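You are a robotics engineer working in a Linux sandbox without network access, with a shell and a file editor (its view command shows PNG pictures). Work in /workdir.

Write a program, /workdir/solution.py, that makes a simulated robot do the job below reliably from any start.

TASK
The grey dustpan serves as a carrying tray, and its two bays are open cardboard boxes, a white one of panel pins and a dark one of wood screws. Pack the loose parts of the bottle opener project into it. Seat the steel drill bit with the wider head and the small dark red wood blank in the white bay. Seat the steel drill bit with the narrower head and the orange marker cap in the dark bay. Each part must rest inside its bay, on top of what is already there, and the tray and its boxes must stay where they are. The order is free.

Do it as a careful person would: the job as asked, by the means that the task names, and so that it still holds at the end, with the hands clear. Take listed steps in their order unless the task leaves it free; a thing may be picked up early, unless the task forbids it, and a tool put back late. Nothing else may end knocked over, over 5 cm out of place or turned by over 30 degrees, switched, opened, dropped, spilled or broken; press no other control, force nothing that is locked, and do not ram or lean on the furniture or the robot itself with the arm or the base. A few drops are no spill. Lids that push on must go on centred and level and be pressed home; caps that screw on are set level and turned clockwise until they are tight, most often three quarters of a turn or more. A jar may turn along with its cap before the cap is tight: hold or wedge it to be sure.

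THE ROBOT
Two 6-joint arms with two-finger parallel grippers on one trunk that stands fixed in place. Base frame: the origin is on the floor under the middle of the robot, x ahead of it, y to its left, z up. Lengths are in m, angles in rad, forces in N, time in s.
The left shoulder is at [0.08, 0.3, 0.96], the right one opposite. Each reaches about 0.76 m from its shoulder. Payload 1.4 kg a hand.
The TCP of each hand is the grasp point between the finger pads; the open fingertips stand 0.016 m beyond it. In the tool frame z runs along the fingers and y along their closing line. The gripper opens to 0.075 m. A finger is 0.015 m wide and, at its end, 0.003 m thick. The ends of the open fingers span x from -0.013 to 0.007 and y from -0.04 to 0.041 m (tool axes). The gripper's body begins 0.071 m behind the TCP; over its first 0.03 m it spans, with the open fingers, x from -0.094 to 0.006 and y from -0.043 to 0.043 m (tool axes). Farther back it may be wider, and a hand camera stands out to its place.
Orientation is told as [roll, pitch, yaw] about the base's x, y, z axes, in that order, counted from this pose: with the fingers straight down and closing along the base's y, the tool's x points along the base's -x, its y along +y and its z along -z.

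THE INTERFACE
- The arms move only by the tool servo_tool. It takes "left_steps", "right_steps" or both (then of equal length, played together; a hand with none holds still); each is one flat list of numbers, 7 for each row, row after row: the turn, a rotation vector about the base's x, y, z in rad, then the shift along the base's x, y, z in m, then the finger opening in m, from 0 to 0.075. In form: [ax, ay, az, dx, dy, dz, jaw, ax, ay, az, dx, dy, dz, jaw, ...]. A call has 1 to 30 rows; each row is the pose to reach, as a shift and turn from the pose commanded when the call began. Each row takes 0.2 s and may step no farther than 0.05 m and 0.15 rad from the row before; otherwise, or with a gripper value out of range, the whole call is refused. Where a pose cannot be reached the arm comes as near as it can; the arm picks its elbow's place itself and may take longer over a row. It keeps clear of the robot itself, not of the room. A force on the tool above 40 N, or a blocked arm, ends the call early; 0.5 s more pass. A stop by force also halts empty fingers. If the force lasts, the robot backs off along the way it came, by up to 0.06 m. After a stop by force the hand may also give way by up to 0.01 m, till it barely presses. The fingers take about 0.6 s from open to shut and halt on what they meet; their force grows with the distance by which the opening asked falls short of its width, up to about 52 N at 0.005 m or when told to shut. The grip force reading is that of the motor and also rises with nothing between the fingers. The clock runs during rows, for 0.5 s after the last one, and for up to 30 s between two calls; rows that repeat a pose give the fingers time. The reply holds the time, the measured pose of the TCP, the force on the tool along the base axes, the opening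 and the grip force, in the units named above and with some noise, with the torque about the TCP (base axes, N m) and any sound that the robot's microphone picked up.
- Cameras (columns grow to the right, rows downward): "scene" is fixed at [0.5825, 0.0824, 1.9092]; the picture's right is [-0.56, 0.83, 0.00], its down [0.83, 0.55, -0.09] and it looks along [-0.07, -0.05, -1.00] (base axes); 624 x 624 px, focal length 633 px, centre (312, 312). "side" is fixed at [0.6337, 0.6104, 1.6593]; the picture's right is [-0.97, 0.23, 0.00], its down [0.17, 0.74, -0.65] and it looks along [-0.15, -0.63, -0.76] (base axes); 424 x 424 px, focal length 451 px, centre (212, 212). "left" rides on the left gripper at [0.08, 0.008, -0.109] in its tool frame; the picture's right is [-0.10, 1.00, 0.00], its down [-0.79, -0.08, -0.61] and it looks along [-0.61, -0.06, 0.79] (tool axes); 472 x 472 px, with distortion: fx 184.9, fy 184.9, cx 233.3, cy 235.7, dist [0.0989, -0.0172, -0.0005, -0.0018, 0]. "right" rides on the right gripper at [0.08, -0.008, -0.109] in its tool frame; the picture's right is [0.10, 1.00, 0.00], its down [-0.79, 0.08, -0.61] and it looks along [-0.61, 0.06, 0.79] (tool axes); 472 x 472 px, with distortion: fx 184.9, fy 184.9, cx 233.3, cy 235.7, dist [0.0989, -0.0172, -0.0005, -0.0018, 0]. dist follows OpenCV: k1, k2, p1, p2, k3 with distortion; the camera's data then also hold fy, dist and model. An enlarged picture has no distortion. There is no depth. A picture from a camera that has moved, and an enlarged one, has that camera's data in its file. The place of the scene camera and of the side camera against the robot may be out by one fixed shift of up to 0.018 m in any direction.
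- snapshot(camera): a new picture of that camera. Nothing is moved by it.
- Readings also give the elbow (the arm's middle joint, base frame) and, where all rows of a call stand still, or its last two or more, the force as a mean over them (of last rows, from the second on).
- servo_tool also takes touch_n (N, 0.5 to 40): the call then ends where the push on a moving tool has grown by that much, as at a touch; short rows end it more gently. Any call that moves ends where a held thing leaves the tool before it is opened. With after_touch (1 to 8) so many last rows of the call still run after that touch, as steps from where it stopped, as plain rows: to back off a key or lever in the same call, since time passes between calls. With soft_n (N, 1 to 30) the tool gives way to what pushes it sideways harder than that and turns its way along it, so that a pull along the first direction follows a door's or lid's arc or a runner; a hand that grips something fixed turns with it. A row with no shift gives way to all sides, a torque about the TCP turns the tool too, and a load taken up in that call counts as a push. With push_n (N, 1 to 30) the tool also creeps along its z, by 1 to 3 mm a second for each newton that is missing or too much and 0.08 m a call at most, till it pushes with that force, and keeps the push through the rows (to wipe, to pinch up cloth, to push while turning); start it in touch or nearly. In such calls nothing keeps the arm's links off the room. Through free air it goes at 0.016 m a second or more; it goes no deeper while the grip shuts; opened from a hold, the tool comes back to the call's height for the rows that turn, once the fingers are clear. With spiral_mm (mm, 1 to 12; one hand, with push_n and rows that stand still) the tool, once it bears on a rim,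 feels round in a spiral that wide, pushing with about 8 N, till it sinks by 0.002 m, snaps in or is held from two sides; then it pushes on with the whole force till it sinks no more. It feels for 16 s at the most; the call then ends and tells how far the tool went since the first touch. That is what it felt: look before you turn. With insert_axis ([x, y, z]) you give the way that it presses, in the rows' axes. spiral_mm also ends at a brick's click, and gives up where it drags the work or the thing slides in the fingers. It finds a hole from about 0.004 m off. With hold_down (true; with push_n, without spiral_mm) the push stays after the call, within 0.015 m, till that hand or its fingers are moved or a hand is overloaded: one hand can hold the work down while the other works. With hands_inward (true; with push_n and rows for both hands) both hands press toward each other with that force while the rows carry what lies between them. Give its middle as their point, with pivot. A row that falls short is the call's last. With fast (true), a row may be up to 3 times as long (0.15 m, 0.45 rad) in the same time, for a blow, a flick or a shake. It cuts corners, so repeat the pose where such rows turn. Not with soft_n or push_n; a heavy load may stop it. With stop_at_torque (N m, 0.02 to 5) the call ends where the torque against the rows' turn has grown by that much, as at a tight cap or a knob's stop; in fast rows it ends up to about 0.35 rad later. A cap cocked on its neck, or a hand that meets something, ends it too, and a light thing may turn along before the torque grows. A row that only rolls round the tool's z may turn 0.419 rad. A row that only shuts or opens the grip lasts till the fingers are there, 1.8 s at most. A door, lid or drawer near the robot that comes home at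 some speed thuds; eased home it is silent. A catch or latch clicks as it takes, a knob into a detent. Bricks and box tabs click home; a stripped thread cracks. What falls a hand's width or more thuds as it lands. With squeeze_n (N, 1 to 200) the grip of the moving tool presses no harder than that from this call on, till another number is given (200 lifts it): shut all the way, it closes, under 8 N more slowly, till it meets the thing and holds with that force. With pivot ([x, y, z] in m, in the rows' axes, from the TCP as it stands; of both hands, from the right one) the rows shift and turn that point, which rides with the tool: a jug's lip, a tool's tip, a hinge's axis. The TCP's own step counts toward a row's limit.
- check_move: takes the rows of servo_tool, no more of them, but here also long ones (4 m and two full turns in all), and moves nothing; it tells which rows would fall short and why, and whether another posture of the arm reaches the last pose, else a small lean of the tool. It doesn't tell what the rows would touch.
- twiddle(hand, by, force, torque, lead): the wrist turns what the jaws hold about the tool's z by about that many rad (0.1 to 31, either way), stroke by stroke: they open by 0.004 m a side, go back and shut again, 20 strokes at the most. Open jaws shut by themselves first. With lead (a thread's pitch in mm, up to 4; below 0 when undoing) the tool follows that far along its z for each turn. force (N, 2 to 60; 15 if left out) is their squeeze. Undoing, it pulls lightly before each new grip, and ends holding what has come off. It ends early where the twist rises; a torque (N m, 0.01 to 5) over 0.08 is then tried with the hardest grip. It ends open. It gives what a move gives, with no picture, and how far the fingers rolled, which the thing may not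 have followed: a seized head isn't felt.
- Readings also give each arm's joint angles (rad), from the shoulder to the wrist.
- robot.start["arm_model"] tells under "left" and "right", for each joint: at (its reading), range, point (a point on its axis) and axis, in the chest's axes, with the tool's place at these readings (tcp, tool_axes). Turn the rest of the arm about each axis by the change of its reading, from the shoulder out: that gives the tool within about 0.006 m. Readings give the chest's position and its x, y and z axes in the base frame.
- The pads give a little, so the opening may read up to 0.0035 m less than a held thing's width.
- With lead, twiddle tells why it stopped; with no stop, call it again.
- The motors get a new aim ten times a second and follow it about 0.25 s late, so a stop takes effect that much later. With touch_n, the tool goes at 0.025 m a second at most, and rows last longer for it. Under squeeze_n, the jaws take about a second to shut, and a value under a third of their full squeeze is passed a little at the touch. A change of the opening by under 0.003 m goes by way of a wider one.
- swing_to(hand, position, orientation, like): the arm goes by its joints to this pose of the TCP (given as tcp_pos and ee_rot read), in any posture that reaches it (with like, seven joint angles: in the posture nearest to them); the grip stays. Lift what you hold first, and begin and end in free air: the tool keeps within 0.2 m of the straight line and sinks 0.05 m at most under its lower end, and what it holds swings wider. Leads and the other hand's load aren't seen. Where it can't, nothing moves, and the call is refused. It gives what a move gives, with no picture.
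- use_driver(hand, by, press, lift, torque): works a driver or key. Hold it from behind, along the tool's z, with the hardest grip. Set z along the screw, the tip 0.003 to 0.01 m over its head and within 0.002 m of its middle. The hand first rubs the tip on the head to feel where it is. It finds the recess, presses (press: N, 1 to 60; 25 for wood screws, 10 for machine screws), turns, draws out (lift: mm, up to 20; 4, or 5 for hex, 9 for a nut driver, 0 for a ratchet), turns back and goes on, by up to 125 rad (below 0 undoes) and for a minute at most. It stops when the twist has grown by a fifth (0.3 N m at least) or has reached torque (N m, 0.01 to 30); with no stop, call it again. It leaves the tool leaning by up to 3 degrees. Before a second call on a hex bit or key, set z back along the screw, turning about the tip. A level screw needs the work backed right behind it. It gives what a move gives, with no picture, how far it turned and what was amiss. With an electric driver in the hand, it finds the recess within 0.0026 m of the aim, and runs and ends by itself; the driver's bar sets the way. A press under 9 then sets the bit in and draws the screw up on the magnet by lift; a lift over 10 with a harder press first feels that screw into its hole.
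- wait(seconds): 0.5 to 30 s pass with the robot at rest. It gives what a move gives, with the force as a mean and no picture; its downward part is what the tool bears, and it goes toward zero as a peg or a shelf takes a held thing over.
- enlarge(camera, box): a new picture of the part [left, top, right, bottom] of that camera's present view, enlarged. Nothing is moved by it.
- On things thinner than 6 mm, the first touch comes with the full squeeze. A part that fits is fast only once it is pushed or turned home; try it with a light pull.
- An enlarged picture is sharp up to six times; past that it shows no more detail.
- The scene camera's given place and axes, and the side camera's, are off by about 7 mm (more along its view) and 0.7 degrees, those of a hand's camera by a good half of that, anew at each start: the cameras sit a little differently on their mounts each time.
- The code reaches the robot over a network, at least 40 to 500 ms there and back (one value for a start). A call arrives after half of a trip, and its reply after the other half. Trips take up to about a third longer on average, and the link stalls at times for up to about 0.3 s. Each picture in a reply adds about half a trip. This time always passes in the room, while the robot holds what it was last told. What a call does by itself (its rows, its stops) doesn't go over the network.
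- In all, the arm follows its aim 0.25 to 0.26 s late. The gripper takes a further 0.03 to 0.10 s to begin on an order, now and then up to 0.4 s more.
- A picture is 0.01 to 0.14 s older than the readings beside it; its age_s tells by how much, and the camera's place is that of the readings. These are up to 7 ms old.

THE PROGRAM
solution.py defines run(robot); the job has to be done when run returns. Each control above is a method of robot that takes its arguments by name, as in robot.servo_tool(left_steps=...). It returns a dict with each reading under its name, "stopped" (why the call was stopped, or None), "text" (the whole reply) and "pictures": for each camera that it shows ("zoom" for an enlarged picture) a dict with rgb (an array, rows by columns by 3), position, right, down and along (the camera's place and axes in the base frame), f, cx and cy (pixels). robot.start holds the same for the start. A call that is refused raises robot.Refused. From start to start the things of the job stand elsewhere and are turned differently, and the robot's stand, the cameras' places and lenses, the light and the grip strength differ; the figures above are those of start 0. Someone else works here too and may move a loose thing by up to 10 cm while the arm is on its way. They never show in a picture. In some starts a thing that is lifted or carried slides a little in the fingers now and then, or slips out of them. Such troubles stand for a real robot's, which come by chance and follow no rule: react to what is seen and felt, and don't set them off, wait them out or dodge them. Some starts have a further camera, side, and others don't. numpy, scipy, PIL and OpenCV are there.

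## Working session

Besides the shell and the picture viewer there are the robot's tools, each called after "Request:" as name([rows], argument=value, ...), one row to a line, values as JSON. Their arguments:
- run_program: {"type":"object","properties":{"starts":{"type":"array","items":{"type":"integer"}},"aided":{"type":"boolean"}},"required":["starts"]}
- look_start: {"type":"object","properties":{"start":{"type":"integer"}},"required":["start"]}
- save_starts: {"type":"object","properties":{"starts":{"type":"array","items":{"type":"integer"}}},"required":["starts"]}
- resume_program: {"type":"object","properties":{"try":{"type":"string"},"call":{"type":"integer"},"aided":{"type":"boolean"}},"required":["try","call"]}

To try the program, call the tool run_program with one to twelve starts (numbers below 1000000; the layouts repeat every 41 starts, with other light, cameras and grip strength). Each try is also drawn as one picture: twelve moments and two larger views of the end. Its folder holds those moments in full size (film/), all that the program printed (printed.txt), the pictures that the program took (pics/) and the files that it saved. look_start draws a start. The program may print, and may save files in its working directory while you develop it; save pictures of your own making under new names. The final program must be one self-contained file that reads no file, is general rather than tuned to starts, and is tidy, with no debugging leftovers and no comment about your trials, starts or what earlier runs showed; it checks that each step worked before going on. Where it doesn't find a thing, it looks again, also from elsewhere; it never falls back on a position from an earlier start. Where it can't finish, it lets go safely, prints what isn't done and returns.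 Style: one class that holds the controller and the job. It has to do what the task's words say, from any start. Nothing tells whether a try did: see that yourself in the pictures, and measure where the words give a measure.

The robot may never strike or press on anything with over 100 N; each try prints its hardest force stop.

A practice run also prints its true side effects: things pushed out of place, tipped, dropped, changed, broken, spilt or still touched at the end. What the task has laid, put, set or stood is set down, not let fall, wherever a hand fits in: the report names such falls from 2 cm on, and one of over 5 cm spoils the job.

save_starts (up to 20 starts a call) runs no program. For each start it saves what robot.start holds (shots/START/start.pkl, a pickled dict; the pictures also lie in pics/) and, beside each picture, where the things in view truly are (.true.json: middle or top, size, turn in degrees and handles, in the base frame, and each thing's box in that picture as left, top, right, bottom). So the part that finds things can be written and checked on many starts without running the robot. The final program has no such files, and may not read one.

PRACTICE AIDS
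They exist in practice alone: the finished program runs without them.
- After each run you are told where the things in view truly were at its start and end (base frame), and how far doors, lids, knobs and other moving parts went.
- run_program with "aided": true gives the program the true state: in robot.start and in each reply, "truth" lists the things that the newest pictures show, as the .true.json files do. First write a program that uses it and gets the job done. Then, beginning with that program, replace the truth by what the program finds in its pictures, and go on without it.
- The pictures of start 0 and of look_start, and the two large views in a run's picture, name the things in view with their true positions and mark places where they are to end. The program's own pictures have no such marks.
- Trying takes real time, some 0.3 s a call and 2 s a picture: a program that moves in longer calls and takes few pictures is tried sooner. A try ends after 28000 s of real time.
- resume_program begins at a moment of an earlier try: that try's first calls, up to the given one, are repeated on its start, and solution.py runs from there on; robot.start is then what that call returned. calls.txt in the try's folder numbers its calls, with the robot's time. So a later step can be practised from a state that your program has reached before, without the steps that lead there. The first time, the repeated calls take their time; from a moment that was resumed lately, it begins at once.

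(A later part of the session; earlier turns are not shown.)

```bash
cd /workdir && cat dev/src/c_sight.py
```

```text
    # ------------------------------------------------------------------ where the hands are

    def error_terms(self, hand, joints, at_eye):
        """How the map's and the arms' unknown errors, at their usual size, move the tool."""
        pos, rot = pose_for(hand, joints)
        lever = pos - MAP_MIDDLE
        by_map = np.eye(6, 7)
        by_map[:3, 3:] = np.c_[np.cross(np.eye(3), lever).T, lever + at_eye * rot @ hand.eye]
        own = np.c_[jacobian(hand, joints) * JOINT_DOUBT, np.kron(np.diag([0.0015, 0.007]), rot)]
        terms = np.hstack([by_map * MAP_DOUBT] + [own * (hand is other) for other in self.hands])
        return Record(hand=hand, joints=joints, pos=pos, rot=rot, terms=terms)

    def estimate(self, hand, joints, at_eye=False):
        """The tool's pose on the map at these readings, its covariance and the errors behind it."""
        cases = [self.error_terms(hand, joints, at_eye), *self.sightings]
        terms = np.vstack([case.terms for case in cases])
        places = np.array([[*case.joints, 9 * case.hand.side] for case in cases])
        alike = np.exp(-(length(places[:, None] - places) / 0.7) ** 2)
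        joint = terms @ terms.T + np.kron(alike, scatter(0.001, 0.007))
        for index, seen in enumerate(self.sightings, 1):
            joint[6 * index:6 * index + 6, 6 * index:6 * index + 6] += seen.noise
        trust = np.linalg.inv(joint[6:, 6:])
        weights = trust @ np.ravel([seen.error for seen in self.sightings])
        error = joint[:6, 6:] @ weights
        return Record(pos=cases[0].pos + error[:3], rot=rotation(error[3:]) @ cases[0].rot,
                      doubt=joint[:6, :6] - joint[:6, 6:] @ trust @ joint[6:, :6],
                      causes=terms[6:].T @ weights)

    def add_sighting(self, hand, fit):
        case = self.error_terms(hand, hand.joints, at_eye=True)
        case.error = np.r_[fit.pos - case.pos, turn_between(case.rot, fit.rot)]
        case.noise = fit.doubt + scatter(0.0005, 0.003)
        self.sightings.append(case)
        by_map, by_hands = np.split(self.estimate(hand, hand.joints).causes, [len(MAP_DOUBT)])
        self.map_error = by_map * MAP_DOUBT
        for each, own in zip(self.hands, np.split(by_hands, len(self.hands))):
            each.bias = own[:6] * JOINT_DOUBT

    def map_shift(self, pos):
        """How far the map is out at these places, by its shift, turn and scale."""
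        shift, turn, scale = np.split(self.map_error, [3, 6])
        return shift + np.cross(turn, pos - MAP_MIDDLE) + scale * (pos - MAP_MIDDLE)

    def rough_joints(self, hand, pos, rot):
        """About the readings at which the tool has each of many poses on the map."""
        return joints_for(hand, pos - self.map_shift(pos), rot) - hand.bias

    def joints_to(self, hand, target):
        """The readings at which the tool has the target's pose on the map."""
        tool = self.estimate(hand, self.rough_joints(hand, target.pos, target.rot))
        return self.rough_joints(hand, 2 * target.pos - tool.pos,
                                 target.rot @ tool.rot.T @ target.rot)

    def on_map(self, hand, view, at_eye=False):
        """Gives a picture that the hand's camera has just taken its pose on the map."""
        tool = self.estimate(hand, hand.joints, at_eye)
        view.pos, view.rot = tool.pos + tool.rot @ hand.eye, tool.rot @ hand.eye_rot
        return view

    @staticmethod
    def in_tool(hand, view):
        """Gives a hand's picture its pose in the tool's frame, and marks what the gripper hides."""
        view.pos, view.rot = hand.eye, hand.eye_rot
        points = gripper_points(hand.width)
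        fingers, body = points[:, 2] > -0.058, np.abs(points[:, 2] + 0.075) < 0.02
        hidden = np.zeros(view.rgb.shape[:2], np.uint8)
        for chosen in (fingers & (points[:, 1] > 0), fingers & (points[:, 1] < 0), body):
            for half in (points[:, 2] > -0.014, points[:, 2] < -0.010):
                if (chosen & half).any():
                    corners = np.round(project(view, points[chosen & half])).astype(np.int32)
                    cv2.fillConvexPoly(hidden, cv2.convexHull(corners), 1)
        view.hidden = cv2.dilate(hidden, disc(0.008 * view.focal[0]))
        return view

    def finger_view(self, hand):
        """An enlarged picture around the TCP, with its pose in the tool's frame."""
        whole = view_of(self.robot.start["pictures"][hand.name])
        return self.in_tool(hand, self.enlarge(hand.name, whole.centre, 0.55 * whole.focal[0]))

    def find_eye(self, hand):
        """Finds where the camera truly sits, from the fingers' outline at two openings."""
        z = np.r_[np.arange(FINGERTIP - 0.002, -0.022, -0.0015), [FINGERTIP] * 12]
        _, front, thick = finger_section(z)
        tip = z == FINGERTIP
        thick[tip] *= np.linspace(0.2, 0.7, tip.sum())
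        sides = np.array([[-1], [1]])
        normals = vectors(0, sides * ~tip, 2 * tip).reshape(-1, 3)
        looks = []
        for opening in (0.01, JAW_OPEN):
            self.set_jaw(hand, opening)
            view = self.finger_view(hand)
            edges = vectors(front, sides * (hand.width / 2 + thick), z).reshape(-1, 3)
            looks.append((view, blur(view.rgb[..., 0], 0.7), edges))

        def cost(trial, gap):
            total = 0
            for view, red, edges in looks:
                inner, outer = (sample(red, project(view, edges + way * normals - trial[:, None]))
                                for way in (-gap, gap))
                total = total + np.tanh((inner - outer) / 80).mean(axis=1) / len(looks)
            return total

        shift, _ = search(partial(cost, gap=0.002), np.zeros(3), 0.006, 600)
        shift, fit = search(partial(cost, gap=0.0004), shift, 0.002, rounds=15)
        if fit < -0.25:
            hand.eye = hand.eye + shift
        return fit < -0.25

    def look(self, hand):
        """A new picture from the hand's camera, placed on the map by the grain that it shows."""
        view = self.in_tool(hand, self.snapshot(hand.name))
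        view.matched = self.sight(hand, self.on_map(hand, view, at_eye=True))
        return self.on_map(hand, view)

    def sight(self, hand, view):
        """Matches the grain in a hand's picture to the map; True if that gave the hand's pose."""
        prior = self.estimate(hand, hand.joints, at_eye=True)
        prior.doubt = prior.doubt + scatter(0.001, 0.006)
        seen = self.grain_seen(view)
        if seen is None:
            return False
        rays = (seen.points - view.pos) @ prior.rot
        order = length(seen.points - seen.middle)
        fits = []
        for fit in self.grain_guesses(hand, prior, seen):
            for radius in (0.06, 0.09, 0.14, 1.0):
                near = np.flatnonzero(order < radius)[:3000]
                fit = self.match_grain(hand, prior, fit, rays[near], seen.values[near], 6)
            fits.append(fit)
        fit = max(fits, key=lambda fit: fit.score)
        fit = self.match_grain(hand, prior, fit, rays, seen.values, 15)
        if fit.score > 0.55:
            self.add_sighting(hand, fit)
        return fit.score > 0.55

    def grain_seen(self, view):
        """The grain that a hand's picture shows sharply and the map holds too, or None."""
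        cell = 0.0007
        offsets = np.arange(-0.25, 0.25, cell)
        ground = grid(view.pos[0] + offsets, view.pos[1] + offsets, BENCH)
        pixels = project(view, ground)
        wood = cv2.medianBlur((colours(view.rgb)["wood"] > 0.5).astype(np.uint8), 5)
        across, along = np.gradient(pixels, cell, axis=(0, 1))
        area = np.abs(across[..., 0] * along[..., 1] - across[..., 1] * along[..., 0])
        mask = ((sample(cv2.erode(wood, disc(2), borderValue=0), pixels) > 0.99)
                & (area > 350 * length(along)) & ((ground - view.pos) @ view.rot[:, 2] > 0.02))
        shared = mask & (sample(self.grain_count, map_pixels(ground, GRAIN_CELL)) > 0)
        if shared.sum() * cell ** 2 < 0.003:
            return None
        image = grain(sample(view.rgb, pixels), mask, cell)
        worth = blur((shared * np.minimum(area / (length(along) + 1), 1000))[::10, ::10], 5)
        chosen = np.random.default_rng(0).permutation(np.flatnonzero(mask))[:12000]
        return Record(image=image, corner=ground[0, 0], cell=cell, eye=view.pos,
                      middle=ground[::10, ::10].reshape(-1, 3)[worth.argmax()],
                      points=ground.reshape(-1, 3)[chosen], values=image.ravel()[chosen])

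    def grain_guesses(self, hand, prior, seen):
        """Likely poses of the tool, each slid to where a patch of its grain fits the map best."""
        cell, half = 2 * GRAIN_CELL, 55
        spread = np.sqrt(np.diag(prior.doubt))
        slide = int(min(3 * spread[:2].max() + 0.3 * spread[3:].max(), 0.05) / cell) + 2
        coarse = np.ascontiguousarray(self.grain_map[::2, ::2, 0])
        patch = grid(*[np.arange(-half, half + 1) * cell] * 2, 0)
        count = int(np.clip(spread[3:].max() * 4000, 30, 200))
        errors = np.random.default_rng(0).multivariate_normal(np.zeros(6), prior.doubt, count)
        guesses = []
        for error in errors:
            turn = rotation(error[3:])
            pos, rot = prior.pos + error[2] * Z, turn @ prior.rot
            eye = pos + rot @ hand.eye
            middle = eye + to_level(eye, turn @ (seen.middle - seen.eye))
            source = seen.eye + to_level(seen.eye, (middle + patch - eye) @ turn)
            pattern = sample(seen.image, (source - seen.corner)[..., 1::-1] / seen.cell)
            around = cv2.getRectSubPix(coarse, (2 * (half + slide) + 1,) * 2,
                                       tuple(map_pixels(middle, cell)))
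            score = cv2.matchTemplate(around, pattern, cv2.TM_CCORR)
            score /= np.sqrt((pattern ** 2).sum() * np.count_nonzero(pattern) + 1e-9)
            shift = (np.array(np.unravel_index(score.argmax(), score.shape)) - slide) * cell
            guesses.append(Record(pos=pos + [*shift, 0], rot=rot, score=score.max()))
        return [prior] + sorted(guesses, key=lambda guess: -guess.score)[:3 + count // 20]

    def match_grain(self, hand, prior, start, rays, values, rounds):
        """Refines the tool's pose until the grain along the rays agrees with the map."""
        pos, rot = start.pos, start.rot
        belief = np.linalg.inv(4 * prior.doubt)
        for _ in range(rounds):
            eye = pos + rot @ hand.eye
            reach = to_level(eye, rays @ rot.T)
            found = sample(self.grain_map, map_pixels(eye + reach, GRAIN_CELL))
            known = found[:, 3] > 0.99
            if known.sum() < 150:
                return Record(pos=pos, rot=rot, score=0.0)
            reach, found, own = reach[known], found[known], values[known]
            slope = np.c_[found[:, 1:3], -(found[:, 1:3] * reach[:, :2]).sum(axis=1) / reach[:, 2]]
            effect = np.c_[slope, np.cross(eye + reach - pos, slope)]
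            score = unit(own) @ unit(found[:, 0])
            residue = unit(own) * length(found[:, 0]) / max(score, 0.6) - found[:, 0]
            doubt = np.linalg.inv(effect.T @ effect / 30 + belief)
            step = doubt @ (effect.T @ residue / 30
                            + belief @ np.r_[prior.pos - pos, turn_between(rot, prior.rot)])
            pos, rot = pos + step[:3], rotation(step[3:]) @ rot
        return Record(pos=pos, rot=rot, score=score, doubt=doubt)
```

```bash
cd /workdir && cat dev/src/d_scene.py
```

```text
    # ------------------------------------------------------------------ the scene

    def snapshot(self, camera):
        return view_of(self.robot.snapshot(camera=camera)["pictures"][camera])

    def enlarge(self, camera, middle, half):
        size = self.robot.start["pictures"][camera]["rgb"].shape[0]
        half = int(min(half, size // 2))
        u, v = (int(value) for value in np.clip(middle, half, size - half))
        reply = self.robot.enlarge(camera=camera, box=[u - half, v - half, u + half, v + half])
        return view_of(reply["pictures"]["zoom"])

    def close_up(self, point, reach, camera="scene"):
        """An enlarged picture from a fixed camera that reaches this far around the point."""
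        whole = view_of(self.robot.start["pictures"][camera])
        half = reach * whole.focal[0] / ((point - whole.pos) @ whole.rot[:, 2])
        return self.enlarge(camera, project(whole, point), half)

    def learn_grain(self, view):
        """Adds the bare wood in a scene picture to the map."""
        ground = map_grid(GRAIN_CELL * 20, BENCH)
        rows, columns = np.nonzero(sample(np.ones(view.rgb.shape[:2]), project(view, ground)))
        if len(rows) == 0:
            return
        window = np.s_[rows.min() * 20:rows.max() * 20 + 20,
                       columns.min() * 20:columns.max() * 20 + 20]
        xs, ys = (o + GRAIN_CELL * np.arange(w.start, w.stop) for o, w in zip(MAP_ORIGIN, window))
        pixels = project(view, grid(xs, ys, BENCH))
        wood = (sample(colours(view.rgb)["wood"], pixels) > 0.5).astype(np.uint8)
        wood = cv2.erode(cv2.medianBlur(wood, 5), disc(6))
        pattern = grain(sample(view.rgb, pixels), wood, GRAIN_CELL)
        layers = np.dstack([pattern, *np.gradient(pattern, GRAIN_CELL), wood])
        wood = cv2.erode(wood, disc(1)) > 0
        self.grain_count[window] += wood
        share = (wood / np.maximum(self.grain_count[window], 1))[..., None]
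        self.grain_map[window] += share * (layers - self.grain_map[window])

    def find_tray(self, view):
        """The dustpan's pose, with x toward its lip, or None."""
        grey = 1 - colours(view.rgb)["wood"]
        ground = map_grid(0.002, BENCH + 0.02)
        mask = (sample(grey, project(view, ground)) > 0.5).astype(np.uint8)
        boxes = [cv2.minAreaRect(blob) for blob in blobs(cv2.medianBlur(mask, 7), 15)]
        misfit = [np.abs(np.sort(box[1]) * 0.001 - TRAY_HALF).max() for box in boxes]
        if not boxes or min(misfit) > 0.03:
            return None
        middle, _, angle = boxes[np.argmin(misfit)]
        pos = np.r_[MAP_ORIGIN + 0.002 * np.array(middle[::-1]), BENCH]
        a, b = TRAY_HALF
        yaws = np.radians(np.arange(0, 360, 90) - angle)
        lip = placed(polyline([[a - 0.02, -0.08, 0], [a - 0.02, 0.08, 0]], 0.005),
                     pos, about(Z, yaws))
        yaw = yaws[sample(brightness(view.rgb), project(view, lip)).mean(axis=1).argmin()]
        high = RIM - BENCH
        edges = np.vstack([
            polyline([[a, b, 0], [-a, b, 0], [-a, -b, 0], [a, -b, 0], [a, b, 0]], 0.005),
            polyline([[a, b, 0], [-0.06, b, high], [-a, b, high], [-a, -b, high],
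                      [-0.06, -b, high], [a, -b, 0]], 0.005)])
        outward = 0.003 * np.sign(edges) * (np.abs(edges) > [a - 1e-6, b - 1e-6, 1])

        def cost(trial):
            pose = vectors(trial[:, 0], trial[:, 1], BENCH), about(Z, trial[:, 2])
            inner, outer = (sample(grey, project(view, placed(edges + side * outward, *pose)))
                            for side in (-1, 1))
            return (outer - inner).mean(axis=1)

        (x, y, yaw), fit = search(cost, [*pos[:2], yaw], [0.008, 0.008, 0.06])
        return Record(pos=np.array([x, y, BENCH]), rot=about(Z, yaw)) if fit < -0.25 else None

    def find_bays(self, view):
        """The two boxes' openings, found by the pale cut edge of the card, or None.

        The white box is the one with the paler walls and the wider mouth.
        """
        level = brightness(blur(view.rgb, 0.6))
        step = 0.00025
        offsets = np.arange(-280, 281) * step
        bays = []
        for side in (-1, 1):
            guess = self.tray.pos + self.tray.rot @ [-0.025, side * 0.057, RIM - BENCH]
            fits = []
            for yaw in np.radians(np.arange(-6, 6.1, 0.75)):
                rot = self.tray.rot @ about(Z, yaw + np.pi / 2)
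                flat = sample(level, project(view, guess + grid(offsets, offsets, 0) @ rot.T))
                ends = self.edge_pair(flat[:, np.abs(offsets) < 0.017], offsets, 0.087, 0.104)
                sides = self.edge_pair(flat[np.abs(offsets) < 0.032].T, offsets, 0.053, 0.068)
                middle, half, strength = np.array([ends, sides]).T
                fits.append(Record(pos=guess + rot @ [*middle, 0], rot=rot, half=half,
                                   strength=strength))
            bay = max(fits, key=lambda fit: fit.strength.sum())
            a, b = (bay.half + BOX_HALF) / 2
            walls = polyline([[a, b, 0], [-a, b, 0], [-a, -b, 0], [a, -b, 0], [a, b, 0]], 0.002)
            walls = walls[walls @ bay.rot.T @ (view.pos - bay.pos) > 0] - 0.015 * Z
            shade = np.median(sample(level, project(view, placed(walls, bay.pos, bay.rot))))
            bay.whiteness = shade + 40 * bay.half.sum()
            bays.append(bay)
        if min(bay.strength.min() for bay in bays) < 0.15:
            return None
        return dict(zip(("dark", "white"), sorted(bays, key=lambda bay: bay.whiteness)))

    @staticmethod
    def edge_pair(strip, offsets, least, most):
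        """Middle, half distance and strength of two bright lines with shade between them."""
        lines = []
        for inward in (5, -5):
            rise = strip - np.roll(strip, -inward, axis=0)
            ridge = rise + 0.7 * np.minimum(rise, strip - np.roll(strip, inward, axis=0))
            lines.append(ndimage.gaussian_filter1d(np.clip(ridge, 0, 1.5).mean(axis=1), 1.0))
        gap = offsets[None, :] - offsets[:, None]
        score = np.sqrt(np.outer(*lines)) * (gap > least) * (gap < most)
        low, high = offsets[list(np.unravel_index(score.argmax(), score.shape))]
        return (low + high) / 2, (high - low) / 2, score.max()

    def spot_part(self, part, view, likeness):
        """The likeliest places (x, y, yaw) of a part in a picture, the best first."""
        cell = 0.002
        flat = sample(likeness, project(view, map_grid(cell, BENCH + 0.01)))
        around = grid(*[np.arange(-28, 29) * cell] * 2, 0)
        yaws = np.radians(np.arange(0, 360, 8))
        scores = []
        for yaw in yaws:
            local = around @ about(Z, yaw)
            inside = np.any([(local[..., 0] > start) & (local[..., 0] < end)
                             & (np.abs(local[..., 1]) < half)
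                             for start, end, half in part.pieces], axis=0).astype(np.float32)
            ring = cv2.dilate(inside, disc(4)) - cv2.dilate(inside, disc(1))
            scores.append(cv2.filter2D(flat, -1, inside / inside.sum() - ring / ring.sum()))
        score, turn = np.max(scores, axis=0), np.argmax(scores, axis=0)
        peaks = np.argwhere((score == cv2.dilate(score, disc(20))) & (score > 0.3))
        peaks = sorted(map(tuple, peaks), key=lambda peak: -score[peak])[:5]
        return [(*(MAP_ORIGIN + cell * np.array(peak)), yaws[turn[peak]]) for peak in peaks]

    def likeness(self, part, view):
        """How much each pixel looks like the part's material."""
        shares = colours(view.rgb)
        if part.colour != "steel":
            return shares[part.colour]
        level = brightness(blur(view.rgb, view.focal[0] / 600))
        wood = np.median(level[shares["wood"] >= min(0.5, shares["wood"].max())])
        return shares["steel"] * ramp(level - wood, -1.1, -0.6)

    @staticmethod
    def outline_fit(part, view):
        """A function that rates, 0 to 1, how well the picture shows the part at many poses."""
        layers = np.dstack([view.hidden, colours(view.rgb)[part.colour],
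                            np.log(blur(view.rgb[..., :2], 0.7) + 8)]).astype(np.float32)
        by_edge = 0.5 if part.colour == "steel" else 0.35

        def fit(pos, rot, gap):
            points, normals, counts = outline(part, pos, rot, view.pos)
            inner, outer = (sample(layers, project(view, points + way * normals))
                            for way in (-gap, gap))
            step, seen = inner - outer, (1 - inner[..., 0]) * (1 - outer[..., 0])
            edge = length(step[..., 2:])
            rating = (1 - by_edge) * step[..., 1] + by_edge * edge / (edge + 0.25)
            return np.average(seen * rating + (1 - seen) * 0.25, axis=1, weights=counts)

        return fit

    def fit_resting(self, part, view, guess, floor=BENCH):
        """The pose near the guess (x, y, yaw) in which the part lies, and how well it fits."""
        fit = self.outline_fit(part, view)

        def cost(trial, gap):
            pose = resting_pose(part, *trial.T, floor)
            return -(fit(*pose, gap) + fit(*pose, gap / 2)) / 2

        results = []
        for flip in (0, np.pi)[:len(part.pieces)]:
            rough, _ = search(partial(cost, gap=0.004), np.add(guess, [0, 0, flip]),
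                              [0.006, 0.006, 0.12], 200, 5)
            results.append(search(partial(cost, gap=0.0015), rough, [0.0015, 0.0015, 0.03], 120, 6))
        place, _ = min(results, key=lambda result: result[1])
        pos, rot = resting_pose(part, *place, floor)
        return Record(pos=pos, rot=rot, score=fit(pos[None], rot[None], 0.002)[0])

    def fit_held(self, part, view):
        """The part's pose between the fingers, how well it fits and how much better than before."""
        fit = self.outline_fit(part, view)
        pos, rot = part.grip

        def poses(trial):
            turn = about(Y, trial[..., 2])
            return turn @ (pos - PINCH) + PINCH + vectors(trial[..., 0], 0, trial[..., 1]), turn @ rot

        def cost(trial, gap):
            pose = poses(trial)
            off_axis = length(np.cross(pose[0] - PINCH, pose[1][..., 0]))
            return (-(fit(*pose, gap) + fit(*pose, gap / 2)) / 2 + np.abs(trial) @ [1, 1, 0.04]
                    + 20 * over(off_axis, 0.012 + part.pieces[0][2]))

        rough, _ = search(partial(cost, gap=0.003), np.zeros(3), [0.008, 0.008, 0.3], 400, 6)
        slid, _ = min((search(partial(cost, gap=0.0012), seed, [0.002, 0.002, 0.04], 150, 6)
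                       for seed in (rough, np.zeros(3))), key=lambda result: result[1])
        before, score = fit(*poses(np.array([np.zeros(3), slid])), 0.0015)
        return Record(grip=poses(slid), score=score, gain=score - before)

    def find_clutter(self, view):
        """Blocks for whatever else stands on the bench, each about as high as it is wide."""
        cell = 0.002
        ground = map_grid(cell, BENCH + 0.015)
        wood = sample(colours(view.rgb)["wood"], project(view, ground)) > 0.5
        bench = np.zeros(wood.shape, np.uint8)
        cv2.fillConvexPoly(bench, cv2.convexHull(max(blobs(wood, 2), key=cv2.contourArea)), 1)
        self.clutter = []
        unknown = clearance(ground, self.obstacles()[1:]) > 0.016
        for blob in blobs((cv2.erode(bench, disc(4)) > 0) & unknown & ~wood, 2):
            middle, size, angle = cv2.minAreaRect(blob)
            frame = Record(pos=np.r_[MAP_ORIGIN + cell * np.array(middle[::-1]), BENCH],
                           rot=about(Z, -np.radians(angle)))
            b, a = np.array(size) * cell / 2 + 0.002
            self.clutter.append(block(frame, [-a, -b, 0], [a, b, min(2 * a, 2 * b, 0.042)]))
```

```bash
cd /workdir && cat dev/src/e_plan.py dev/src/f_job.py
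```

```text
    # ------------------------------------------------------------------ planning

    def obstacles(self, without=None):
        """All that stands on the bench, as blocks; the bench's own may be all but touched."""
        bench = Record(pos=BENCH * Z, rot=np.eye(3))
        blocks = [block(bench, [-2, -2, -0.5], [2, 2, -0.002]), *self.clutter]
        if self.tray is None:
            return blocks + [block(bench, [-2, -2, -0.5], [2, 2, 0.065])]
        (a, b), high = TRAY_HALF + 0.002, RIM - BENCH
        blocks += [block(self.tray, [-a, -b, -0.1], [a, b, 0.001]),
                   block(self.tray, [-a - 0.003, -b, 0], [-a + 0.020, b, high + 0.002]),
                   block(self.tray, [-a - 0.135, -0.016, 0], [-a + 0.010, 0.016, high + 0.009])]
        for side in (-1, 1):
            slope = Record(pos=self.tray.pos + self.tray.rot @ [-0.06, side * b, high],
                           rot=self.tray.rot @ about(Y, np.arctan2(high - 0.005, a + 0.06)))
            blocks += [block(self.tray, [-a, side * b, 0], [-0.06, side * (b - 0.007), high]),
                       block(slope, [0, 0, 0], [0.175, -side * 0.007, -0.06])]
        for bay in self.bays.values():
            (a, b), (c, d) = bay.half - CARD, BOX_HALF
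            blocks.append(block(bay, [-c, -d, -0.1], [c, d, FILL - RIM]))
            for side in (-1, 1):
                blocks += [block(bay, [side * a, -d, -high], [side * c, d, 0]),
                           block(bay, [-c, side * b, -high], [c, side * d, 0])]
        return blocks + self.loose_blocks(without)

    def loose_blocks(self, without):
        return [block(part, [start, -half, -half], [end, half, half])
                for part in self.parts if part is not without and part.pos is not None
                for start, end, half in part.pieces[:2]]

    def obstacles_near(self, pos, without):
        return [solid for solid in self.obstacles(without)
                if clearance(pos * [1, 1, 0] + BENCH * Z, [solid], 0.2) < 0.2]

    def pose_cost(self, hand, pos, rot, opening, blocks):
        """What speaks against each of many tool poses: strained joints and lack of room."""
        used = strain(self.rough_joints(hand, pos, rot))
        cost = over(used, -1.0) ** 2 + 60 * over(used, 0.0) ** 2
        points = gripper_points(opening)
        possible = used < 1.5
        room = clearance(placed(points, pos[possible], rot[possible]), blocks, 0.015)
        lack = (0.003 + 0.035 * length(points - FINGERTIP * Z) - room).max(axis=1)
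        cost[possible] += (over(lack, 0.0) / 0.0015) ** 2 + (over(lack, 0.0025) / 0.0005) ** 2
        return np.where(possible, np.minimum(cost, 3000), cost + 3000)

    def grasps(self, hand, part):
        """The best few ways to take the part, across its axis or by its ends."""
        blocks = self.obstacles_near(part.pos, part)
        tail, _, half = part.pieces[0]
        floor = placed(surface(part), part.pos, part.rot)[:, 2].min()
        found = []
        for quarter in range(4):
            by_ends = quarter % 2
            flat = by_ends or part.square
            width = -2 * tail if by_ends else 2 * half
            opening = width + 0.016
            if opening > JAW_OPEN:
                continue
            places = np.linspace(-0.004, 0.004, 3) * part.square if by_ends else \
                np.linspace(*part.hold, 7)
            place, lean, slant = (values.ravel() for values in np.meshgrid(
                np.unique(places), [0.0] if flat else np.radians(np.arange(-30, 31, 5)),
                np.radians(np.arange(-56, 57, 4))))
            rot = part.rot @ about(Z, quarter * np.pi / 2) @ about(X, lean) @ about(Y, slant) @ DOWN
            middle = part.pos + np.outer(place, part.rot[:, by_ends])
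            tips = gripper_points(opening)
            tips = tips[tips[:, 2] == FINGERTIP]
            lowest = placed(tips, middle, rot)[..., 2].min(axis=1)
            depth = np.maximum((floor + 0.001 - lowest) / -rot[:, 2, 2], 0.003)
            bite = (FINGERTIP - depth) * np.cos(slant) + 0.004 * np.abs(np.sin(slant)) + flat * half
            pos = middle - depth[:, None] * rot[..., 2]
            cost = (self.pose_cost(hand, pos, rot, opening, blocks)
                    + (over(0.006, bite) / 0.001) ** 2 + (lean / 0.4) ** 2 + (slant / 0.7) ** 2
                    + ((place - part.balance) / 0.014) ** 2 + 2 * by_ends)
            for group in np.unique(np.round(slant / 0.45)):
                best = np.argmin(cost + 1e6 * (np.round(slant / 0.45) != group))
                found.append(Record(hand=hand, pos=pos[best], rot=rot[best], cost=cost[best],
                                    width=width, opening=opening, by_ends=by_ends))
        return sorted(found, key=lambda grasp: grasp.cost)[:5]

    def plan_release(self, hand, part, grip, width, near=None):
        """The tool's pose that holds the part low in its bay, and the slanting way in.

        The boxes are narrowest at the mouth, so a long part dips in with one end first.
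        """
        bay = self.bays[part.bay]
        blocks, others = self.obstacles_near(bay.pos, part), self.loose_blocks(part)
        skin = surface(part)
        ends = skin[:, 0] == skin[:, 0].min(), skin[:, 0] > skin[:, 0].max() - 0.004
        rest = placed(part.balance * X[None], *resting_pose(part, 0, 0, 0, FILL))[0, 2]
        mouth = bay.half - CARD

        def poses(trial):
            yaw, pitch, spin = trial[..., 3:6].T
            pos = bay.pos + trial[..., :3] @ bay.rot.T
            rot = bay.rot @ about(Z, yaw) @ about(Y, pitch) @ about(X, spin)
            return (pos, rot), (pos - rot @ grip[1].T @ grip[0], rot @ grip[1].T)

        def cost(trial):
            (pos, rot), tool = poses(trial)
            pitch, spin, slope = trial[:, 4:].T
            points = placed(skin, pos, rot)
            flat, height = np.split((points - bay.pos) @ bay.rot, [2], axis=-1)
            depth = over(0.0, height)
            passing = (mouth - np.abs(flat + depth * slope[:, None, None] * X[:2])).min(axis=1)
            inside = mouth + (BOTTOM_HALF - mouth) * depth / (RIM - FILL) - np.abs(flat)
            sunk = np.maximum(over(FILL + 0.002, points[..., 2]), -clearance(points, others, 0.001))
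            proud = np.max([height[:, end, 0].min(axis=1) for end in ends], axis=0)
            drop = pos[:, 2] + part.balance * rot[:, 2, 0] - rest
            return (self.pose_cost(hand, *tool, width + LET_GO, blocks)
                    + ((over(0.009, passing) / 0.002) ** 2).sum(axis=1)
                    + (over(0.004, inside.min(axis=(1, 2))) / 0.002) ** 2
                    + (sunk.max(axis=1) / 0.001) ** 2 + (over(proud, -0.006) / 0.006) ** 2
                    + (drop / 0.014) ** 2 + (over(drop, 0.036) / 0.003) ** 2
                    + (pitch / 0.5) ** 2 + (slope / 0.4) ** 2 + part.square * np.sin(2 * spin) ** 2)

        spread = np.array([0.006, 0.006, 0.006, 0.15, 0.2, 0.2, 0.15])
        if near is None:
            rng = np.random.default_rng(0)
            seeds = rng.uniform(-1, 1, (3000, 7)) * [0.004, 0.008, 0.01, 0.4, 0.7, 1.3, 0.3]
            seeds[:, 2] -= 0.01
            seeds[::2, 3] += np.pi
            easy = strain(self.rough_joints(hand, *poses(seeds)[1]))
            seeds = seeds[np.argsort(over(easy, 0.0), kind="stable")[:400]]
            place, least = search(cost, seeds[np.argsort(cost(seeds))[:20]], spread, 160, 12)
        else:
            place, least = search(cost, near.place, spread / 2, 200, 16)
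        pos, rot = poses(place)[1]
        return Record(pos=pos, rot=rot, place=place, cost=least, up=Z + place[6] * bay.rot[:, 0])

    def plan_pull(self, part):
        """How one fingertip, laid over the far edge of a part, can draw it within easy reach."""
        hand = min(self.hands, key=lambda each: length(each.base - part.pos))
        away = (part.pos - hand.base) * [1, 1, 0]
        _, end, half = part.pieces[0]
        across = 1 / (np.abs(unit(away) @ part.rot)[:2] / [end, half]).max()
        edge = part.pos + (across + 0.003) * unit(away) + half * Z
        blocks = self.obstacles_near(part.pos - 0.1 * unit(away), part)
        veers = np.radians(np.arange(-30, 31, 10))
        shifts = about(Z, veers) @ unit(away) * -np.clip(length(away) - 0.645, 0.03, 0.09)
        ends = placed(surface(part), part.pos + shifts, part.rot)
        shift = shifts[np.argmax(clearance(ends, blocks[1:], 0.045).min(axis=1) - 0.03 * veers ** 2)]
        tilt, swing, roll = (np.radians(values.ravel()) for values in np.meshgrid(
            np.arange(40, 79, 3), np.arange(-24, 25, 12), [-110, -100, -90, -75, 75, 90, 100, 110]))
        rot = (about(Z, np.arctan2(away[1], away[0])) @ about(Y, -tilt) @ about(X, swing)
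               @ about(Z, roll) @ DOWN)
        found = []
        for opening in np.linspace(0.004, JAW_OPEN, 4):
            tip = vectors(0.001, -np.sign(rot[:, 2, 1]) * (opening / 2 + 0.003), FINGERTIP)
            pos = edge - turned(rot, tip)
            cost = ((tilt / 0.3) ** 2 + (rot[:, 2, 0] / 0.25) ** 2 + (swing / 0.5) ** 2
                    + sum(self.pose_cost(hand, pos + step, rot, opening, blocks)
                          for step in (0, shift / 2, shift)))
            best = cost.argmin()
            found.append(Record(hand=hand, pos=pos[best], rot=rot[best], cost=cost[best],
                                opening=opening, shift=shift))
        return min(found, key=lambda pull: pull.cost)

    def plan(self, part):
        """The best grasp of the part, with the release that goes with it."""
        best = None
        for rank, hand in enumerate(sorted(self.hands, key=lambda h: length(h.base - part.pos))):
            for grasp in self.grasps(hand, part):
                if best and grasp.cost + 8 * rank > best.cost:
                    break
                grasp.release = self.plan_release(hand, part, grip_of(part, grasp), grasp.width)
                grasp.cost += grasp.release.cost
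                if best is None or grasp.cost < best.cost:
                    best = grasp
        return best

    # ------------------------------------------------------------------ the job

    def survey(self):
        for hand in self.hands:
            self.park(hand)
        view = self.snapshot("scene")
        self.tray = self.find_tray(view)
        close = self.close_up(self.tray.pos, 0.14)
        self.bays = self.find_bays(close)
        for x, y in ((-0.03, 0.24), (-0.03, -0.24), (0.17, 0.22), (0.17, -0.22), (0.22, 0.0),
                     (0.03, 0.44), (0.0, -0.44)):
            self.learn_grain(self.close_up(self.tray.pos + [x, y, 0], 0.14))
        for part in self.parts:
            self.find_part(part, view)
        self.find_clutter(view)

    def find_part(self, part, view):
        guess = self.spot_part(part, view, self.likeness(part, view))[0]
        close = self.close_up(np.r_[guess[:2], BENCH], 0.09)
        found = self.fit_resting(part, close, guess)
        part.pos, part.rot = found.pos, found.rot

    def calibrate(self, hand):
        spot = self.tray.pos + [-0.06, hand.side * 0.24, 0.11]
        self.travel(hand, self.stance(hand, spot, 1.3 * hand.side))
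        self.find_eye(hand)
        self.look(hand)
        for roll in (0.0, -1.3):
            self.travel(hand, self.stance(hand, spot, roll * hand.side))
            self.look(hand)

    def confirm(self, part, grasp):
        found = self.fit_resting(part, self.look(grasp.hand), [*part.pos[:2], heading_of(part.rot)])
        if found.score < 0.38 or length(found.pos - part.pos) > 0.012:
            return False
        turn = found.rot @ part.rot.T
        grasp.pos, grasp.rot = found.pos + turn @ (grasp.pos - part.pos), turn @ grasp.rot
        part.pos, part.rot = found.pos, found.rot
        return True

    def reach_for(self, part, target):
        hand = target.hand
        self.set_jaw(hand, JAW_OPEN)
        self.travel(hand, raised(hand, self.joints_to(hand, target), 0.055))
        if not self.confirm(part, target):
            return False
        self.hover(hand, target, 0.04)
        self.steer(hand, target.pos + 0.035 * Z, under=0.004)
        if not self.confirm(part, target):
            return False
        self.set_jaw(hand, target.opening)
        return True

    def pull(self, part):
        pull = self.plan_pull(part)
        if pull.cost < 150 and self.reach_for(part, pull):
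            self.steer(pull.hand, pull.pos - 0.010 * Z)
            self.glide(pull.hand, pull.shift)
            self.lift(pull.hand, 0.05)
        self.park(pull.hand)

    def pick(self, part, grasp):
        hand = grasp.hand
        if not self.reach_for(part, grasp):
            return False
        self.steer(hand, grasp.pos)
        self.set_jaw(hand, 0.0)
        if hand.width < grasp.width - 0.005:
            self.set_jaw(hand, grasp.opening)
            self.lift(hand, 0.05)
            return False
        pos, rot = grip_of(part, self.estimate(hand, hand.joints))
        part.grip = pos * [1, 0, 1], rot
        hand.load = part
        self.finger_view(hand)
        self.lift(hand, 0.04)
        self.finger_view(hand)
        return hand.width > grasp.width - 0.005

    def place(self, part, grasp):
        hand = grasp.hand
        release = self.plan_release(hand, part, part.grip, grasp.width, grasp.release)
        points = np.vstack([gripper_points(grasp.width), placed(surface(part), *part.grip)])
        above = RIM - placed(points, release.pos, release.rot)[:, 2].min()
        entry = Record(pos=release.pos + above * (release.up - Z), rot=release.rot)
        beside = raised(hand, self.joints_to(hand, entry), above + 0.02)
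        beside[0] += 0.33 * hand.side
        self.travel(hand, beside)
        self.look(hand)
        self.finger_view(hand)
        self.travel(hand, raised(hand, self.joints_to(hand, entry), above + 0.02))
        self.steer(hand, entry.pos + (above + 0.008) * Z, under=0.004)
        self.look(hand)
        self.finger_view(hand)
        if hand.width < grasp.width - 0.005:
            return False
        self.steer(hand, release.pos, under=0.003, up=release.up)
        self.finger_view(hand)
        self.set_jaw(hand, grasp.width + LET_GO)
        hand.load = None
        self.glide(hand, (0.008 + max(self.lead(hand), 0)) * Z - 0.025 * hand.rot[:, 2])
        self.lift(hand, above + 0.02)
        self.snapshot(hand.name)
        pos, rot = release.pos + release.rot @ part.grip[0], release.rot @ part.grip[1]
        part.pos, part.rot = resting_pose(part, *pos[:2], heading_of(rot), FILL)
        return True

    def run(self):
        self.survey()
        for hand in self.hands:
            self.calibrate(hand)
            self.park(hand)
        for part in self.parts:
            for _ in range(3):
                grasp = self.plan(part)
                if grasp.cost - grasp.release.cost > 25:
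                    self.pull(part)
                    self.find_part(part, self.snapshot("scene"))
                    continue
                done = self.pick(part, grasp) and self.place(part, grasp)
                grasp.hand.load = None
                self.park(grasp.hand)
                view = self.snapshot("scene")
                self.close_up(self.tray.pos, 0.14)
                if done:
                    break
                self.find_part(part, view)
```

```bash
cd /workdir && cat dev/rec.py dev/trace.py dev/mk.sh dev/sum.sh dev/ed.py dev/load.py dev/replay.py dev/show.py dev/collect.py; ls; ls dev
```

```text
import pickle as _pk, time as _time, traceback as _tb
np.set_printoptions(suppress=True,linewidth=200)
mm=lambda v,n=1: np.round(np.asarray(v)*1e3,n)
deg=lambda v,n=1: np.round(np.degrees(v),n)
_F=open('dbg.txt','w')
def dbg(*a): print(*a,file=_F,flush=True)
class Rec:
    def __init__(s,robot): s._r=robot; s.start=robot.start; s.Refused=robot.Refused; s.calls=[]; s.truth={t['name']:t for t in robot.start.get('truth') or []}; s.last=robot.start
    def __getattr__(s,name):
        def f(**kw):
            r=getattr(s._r,name)(**kw); s.calls.append((name,kw,{k:v for k,v in r.items() if k!='text'}))
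            for t in r.get('truth') or []: s.truth[t['name']]=t
            if name=='servo_tool':
                s.last=r
                if r['stopped'] or any('reach' in k or 'sound' in k or 'hear' in k for k in r): dbg('   !!',len(s.calls),r['stopped'],{k:v for k,v in r.items() if 'reach' in k or 'sound' in k or 'hear' in k})
            return r
        return f
    def save(s): _pk.dump(dict(start=s.start,calls=s.calls),open('rec.pkl','wb'))
NAMES={'wide':'35 mm Forstner bit','wood':'red hardwood blank','narr':'20 mm Forstner bit','mark':'orange marker cap'}
BOX={'white':'box of panel pins','dark':'box of wood screws'}
I=lambda v:'['+' '.join('%d'%round(x) for x in np.ravel(v))+']'
F=lambda v:'['+' '.join('%.1f'%x for x in np.ravel(v))+']'
class Traced(Packer):
    def tr(s,part):
        t=s.robot.truth.get(NAMES[part.name[:4]]); b=s.robot.truth.get(BOX[part.bay])
        return t and b and I(mm(np.array(t['centre'])-np.array(b['centre'])*[1,1,0]))+'t%d'%t['tilt']
    def n(s): return '#%d'%len(s.robot.calls)
    def match_grain(s,*a): s.lastfit=Packer.match_grain(s,*a); return s.lastfit
    def sight(s,h,v):
        s.lastfit=None; e=s.estimate(h,h.joints,True); r=Packer.sight(s,h,v); f=s.lastfit
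        dbg(s.n(),'  sight',h.name[0],r,*(['%.2f'%f.score,F(mm(f.pos-e.pos)),F(deg(turn_between(e.rot,f.rot)))] if f else [])); return r
    def find_eye(s,h):
        e=h.eye; r=Packer.find_eye(s,h); dbg(s.n(),'  eye',r,F(mm(h.eye-e))); return r
    def fit_resting(s,part,view,*a):
        r=Packer.fit_resting(s,part,view,*a); dbg(s.n(),'  fit',part.name[:4],'%.2f'%r.score,*([F(mm(r.pos-part.pos)),F(deg(turn_between(part.rot,r.rot))[2])] if part.pos is not None else [])); return r
    def steer(s,h,*a,**k):
        n=len(s.robot.calls); r=Packer.steer(s,h,*a,**k); dbg(s.n(),'  steer' if s.lead(h)<PRESSING else 'BLOCKED',len(s.robot.calls)-n,F(mm(r)),'lead',I(mm(h.pos[2]-pose_for(h,h.aim)[0][2])),h.load and s.tr(h.load) or ''); return r
    def set_jaw(s,h,w):
        p=h.pos; r=Packer.set_jaw(s,h,w); dbg(s.n(),'  jaw',mm(w),mm(h.width),'moved',F(mm(h.pos-p))); return r
    def plan(s,part,*a):
        g=Packer.plan(s,part,*a); dbg(s.n(),'PLAN',part.name[:4],s.tr(part),*([g.hand.name[0],g.by_ends,'%.0f %.0f'%(g.cost-g.release.cost,g.release.cost),'tilt',I(deg(np.arccos(-g.rot[2,2]))),I(mm(g.release.place[:3])),I(deg(g.release.place[3:6]))] if g else [])); return g
    def pick(s,part,*a):
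        r=Packer.pick(s,part,*a); dbg(s.n(),'  picked' if r else 'NOT PICKED',s.tr(part)); return r
    def place(s,part,*a):
        r=Packer.place(s,part,*a); dbg(s.n(),'placed' if r else 'NOT PLACED',s.tr(part)); return r
    def plan_pull(s,part):
        g=Packer.plan_pull(s,part); dbg(s.n(),'PULL','%.0f'%g.cost,I(100*joints_for(g.hand,g.pos,g.rot)),mm(g.opening),I(mm(g.shift))); return g
def run(robot):
    R=Rec(robot); t=_time.process_time()
    try: Traced(R).run()
    finally: R.save(); dbg('cpu %.0f'%(_time.process_time()-t))
#!/bin/sh
cd /workdir; cat dev/src/*.py dev/rec.py "$@" > solution.py
#!/bin/sh
cd /workdir; for d in runs/$1_*; do printf "== $d"; grep -E 'PLAN|PULL|NOT|placed|BLOCK|!!|steer.*t[0-9]' $d/dbg.txt | cut -c1-150 | sed 's/  */ /g; s/lead //' | tr '\n' ' ' | sed 's/#[0-9]* PLAN/\n/g; s/#[0-9]* steer [0-9]* \[[^]]*\] \[[^]]*\]//g'; echo; done
import re
def rep(f,a,b):
    p='/workdir/dev/src/'+f; s=open(p).read(); assert s.count(a)==1,(f,s.count(a),a[:60]); open(p,'w').write(s.replace(a,b))
def fn(f,name,new):
    "replace a whole function or method"
    p='/workdir/dev/src/'+f; s=open(p).read()
    m=re.search(r'^( *)(@staticmethod\n *)?def '+name+r'\(.*\n(?:(?:\1 .*|)\n)*',s,re.M); assert m,name
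    old=m.group(0); tail=old[len(old.rstrip('\n')):]
    open(p,'w').write(s[:m.start()]+(new.strip('\n')+tail if new.strip() else '')+s[m.end():])
import glob,pickle,sys,time
exec(compile(''.join(open(f).read() for f in sorted(glob.glob('/workdir/dev/src/*.py'))),'/workdir/dev/all.py','exec'))
open('/workdir/dev/all.py','w').write(''.join(open(f).read() for f in sorted(glob.glob('/workdir/dev/src/*.py'))))
np.set_printoptions(suppress=True,linewidth=200)
mm=lambda v,n=1: np.round(np.asarray(v)*1e3,n)
deg=lambda v,n=1: np.round(np.degrees(v),n)
# replays a recorded try through that try's own program; hook(p, k, name, kw, reply) is called before each reply is returned
import pickle,sys,os,glob,numpy as np
def replay(tag,hook,src=None):
    d=glob.glob(f'/workdir/runs/*{tag}')[0]; D=pickle.load(open(d+'/rec.pkl','rb')); os.makedirs('/tmp/fake',exist_ok=True); os.chdir('/tmp/fake')
    G={}; exec(compile(open(src or d+'/solution.py').read(),src or d+'/solution.py','exec'),G)
    class End(BaseException): pass
    class R:
        start=D['start']; k=0
        class Refused(Exception): pass
        def __getattr__(s,n):
            def f(**kw):
                if s.k>=len(D['calls']): raise End
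                c=D['calls'][s.k]; s.k+=1
                if c[0]!=n: print('diverged at',s.k); raise End
                if hook(G,P,s.k,*c): raise End
                return c[2]
            return f
    P=G['Traced'](G['Rec'](R()))
    try: P.run()
    except End: pass
    os.chdir('/workdir'); return G,P,D
import pickle,sys,cv2,numpy as np,glob
D=pickle.load(open(glob.glob(f'/workdir/runs/*{sys.argv[1]}/rec.pkl')[0],'rb')); n=int(sys.argv[2]); sz=int(sys.argv[3]); ims=[]
for k in map(int,sys.argv[4:]):
    while not D['calls'][k-1][2].get('pictures'): k+=1
    im=cv2.resize(list(D['calls'][k-1][2]['pictures'].values())[0]['rgb'][...,::-1],(sz,sz),interpolation=cv2.INTER_AREA); cv2.putText(im,str(k),(4,16),0,.5,(0,255,0)); ims.append(im)
while len(ims)%n: ims.append(ims[0]*0)
cv2.imwrite('/workdir/dev/t.png',np.vstack([np.hstack(ims[i:i+n]) for i in range(0,len(ims),n)]))
# gathers, from recorded tries, every hand picture taken with a load, with the program's state and the truth
import sys,pickle,copy; sys.path.insert(0,'/workdir/dev')
from replay import *
from types import SimpleNamespace as N
for tag in sys.argv[1:]:
    out=[]; st={}
    def hook(G,p,k,n,kw,r):
        if n in('snapshot','enlarge') and kw['camera'] in('left','right'):
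            h=p.hands[kw['camera']=='right']
            if h.load:
                T=dict(p.robot.truth); T.update({t['name']:t for t in r.get('truth') or []})
                out.append(copy.deepcopy(N(tag=tag,k=k,kind=n,pic=list(r['pictures'].values())[0],hand=h,tool=p.estimate(h,h.joints),bays=p.bays,tray=p.tray,true=T[G['NAMES'][h.load.name[:4]]],box=T[G['BOX'][h.load.bay]])))
    replay(tag,hook); pickle.dump(out,open(f'/workdir/dev/held_{tag}.pkl','wb')); print(tag,len(out))
dev
pics
runs
shots
solution.py
start0
all.py
collect.py
e1.py
e2.py
e3.py
e4.py
ed.py
fake.py
g1.py
g2.py
g3.py
g4.py
g5.py
g6.py
g7.py
g8.py
g9.py
held_014_start0.pkl
held_014_start1.pkl
held_014_start3.pkl
held_014_start7.pkl
held_015_start10.pkl
held_015_start15.pkl
held_015_start19.pkl
held_015_start5.pkl
held_015_start6.pkl
held_015_start9.pkl
kin.py
lay.py
load.py
loc2.pkl
loc3.pkl
loc4.pkl
m0.png
m1.png
m2.png
mk.sh
mont.py
p1.py
p2.py
rec.py
replay.py
show.py
src
sum.sh
summ.py
t.png
t1.py
t10.py
t11.py
t12.py
t13.py
t14.py
t15.py
t2.py
t3.py
t4.py
t5.py
t6.py
t7.py
t8.py
t9.py
t_a.png
tile.py
trace.py
vis.py
x1.py
x2.py
```

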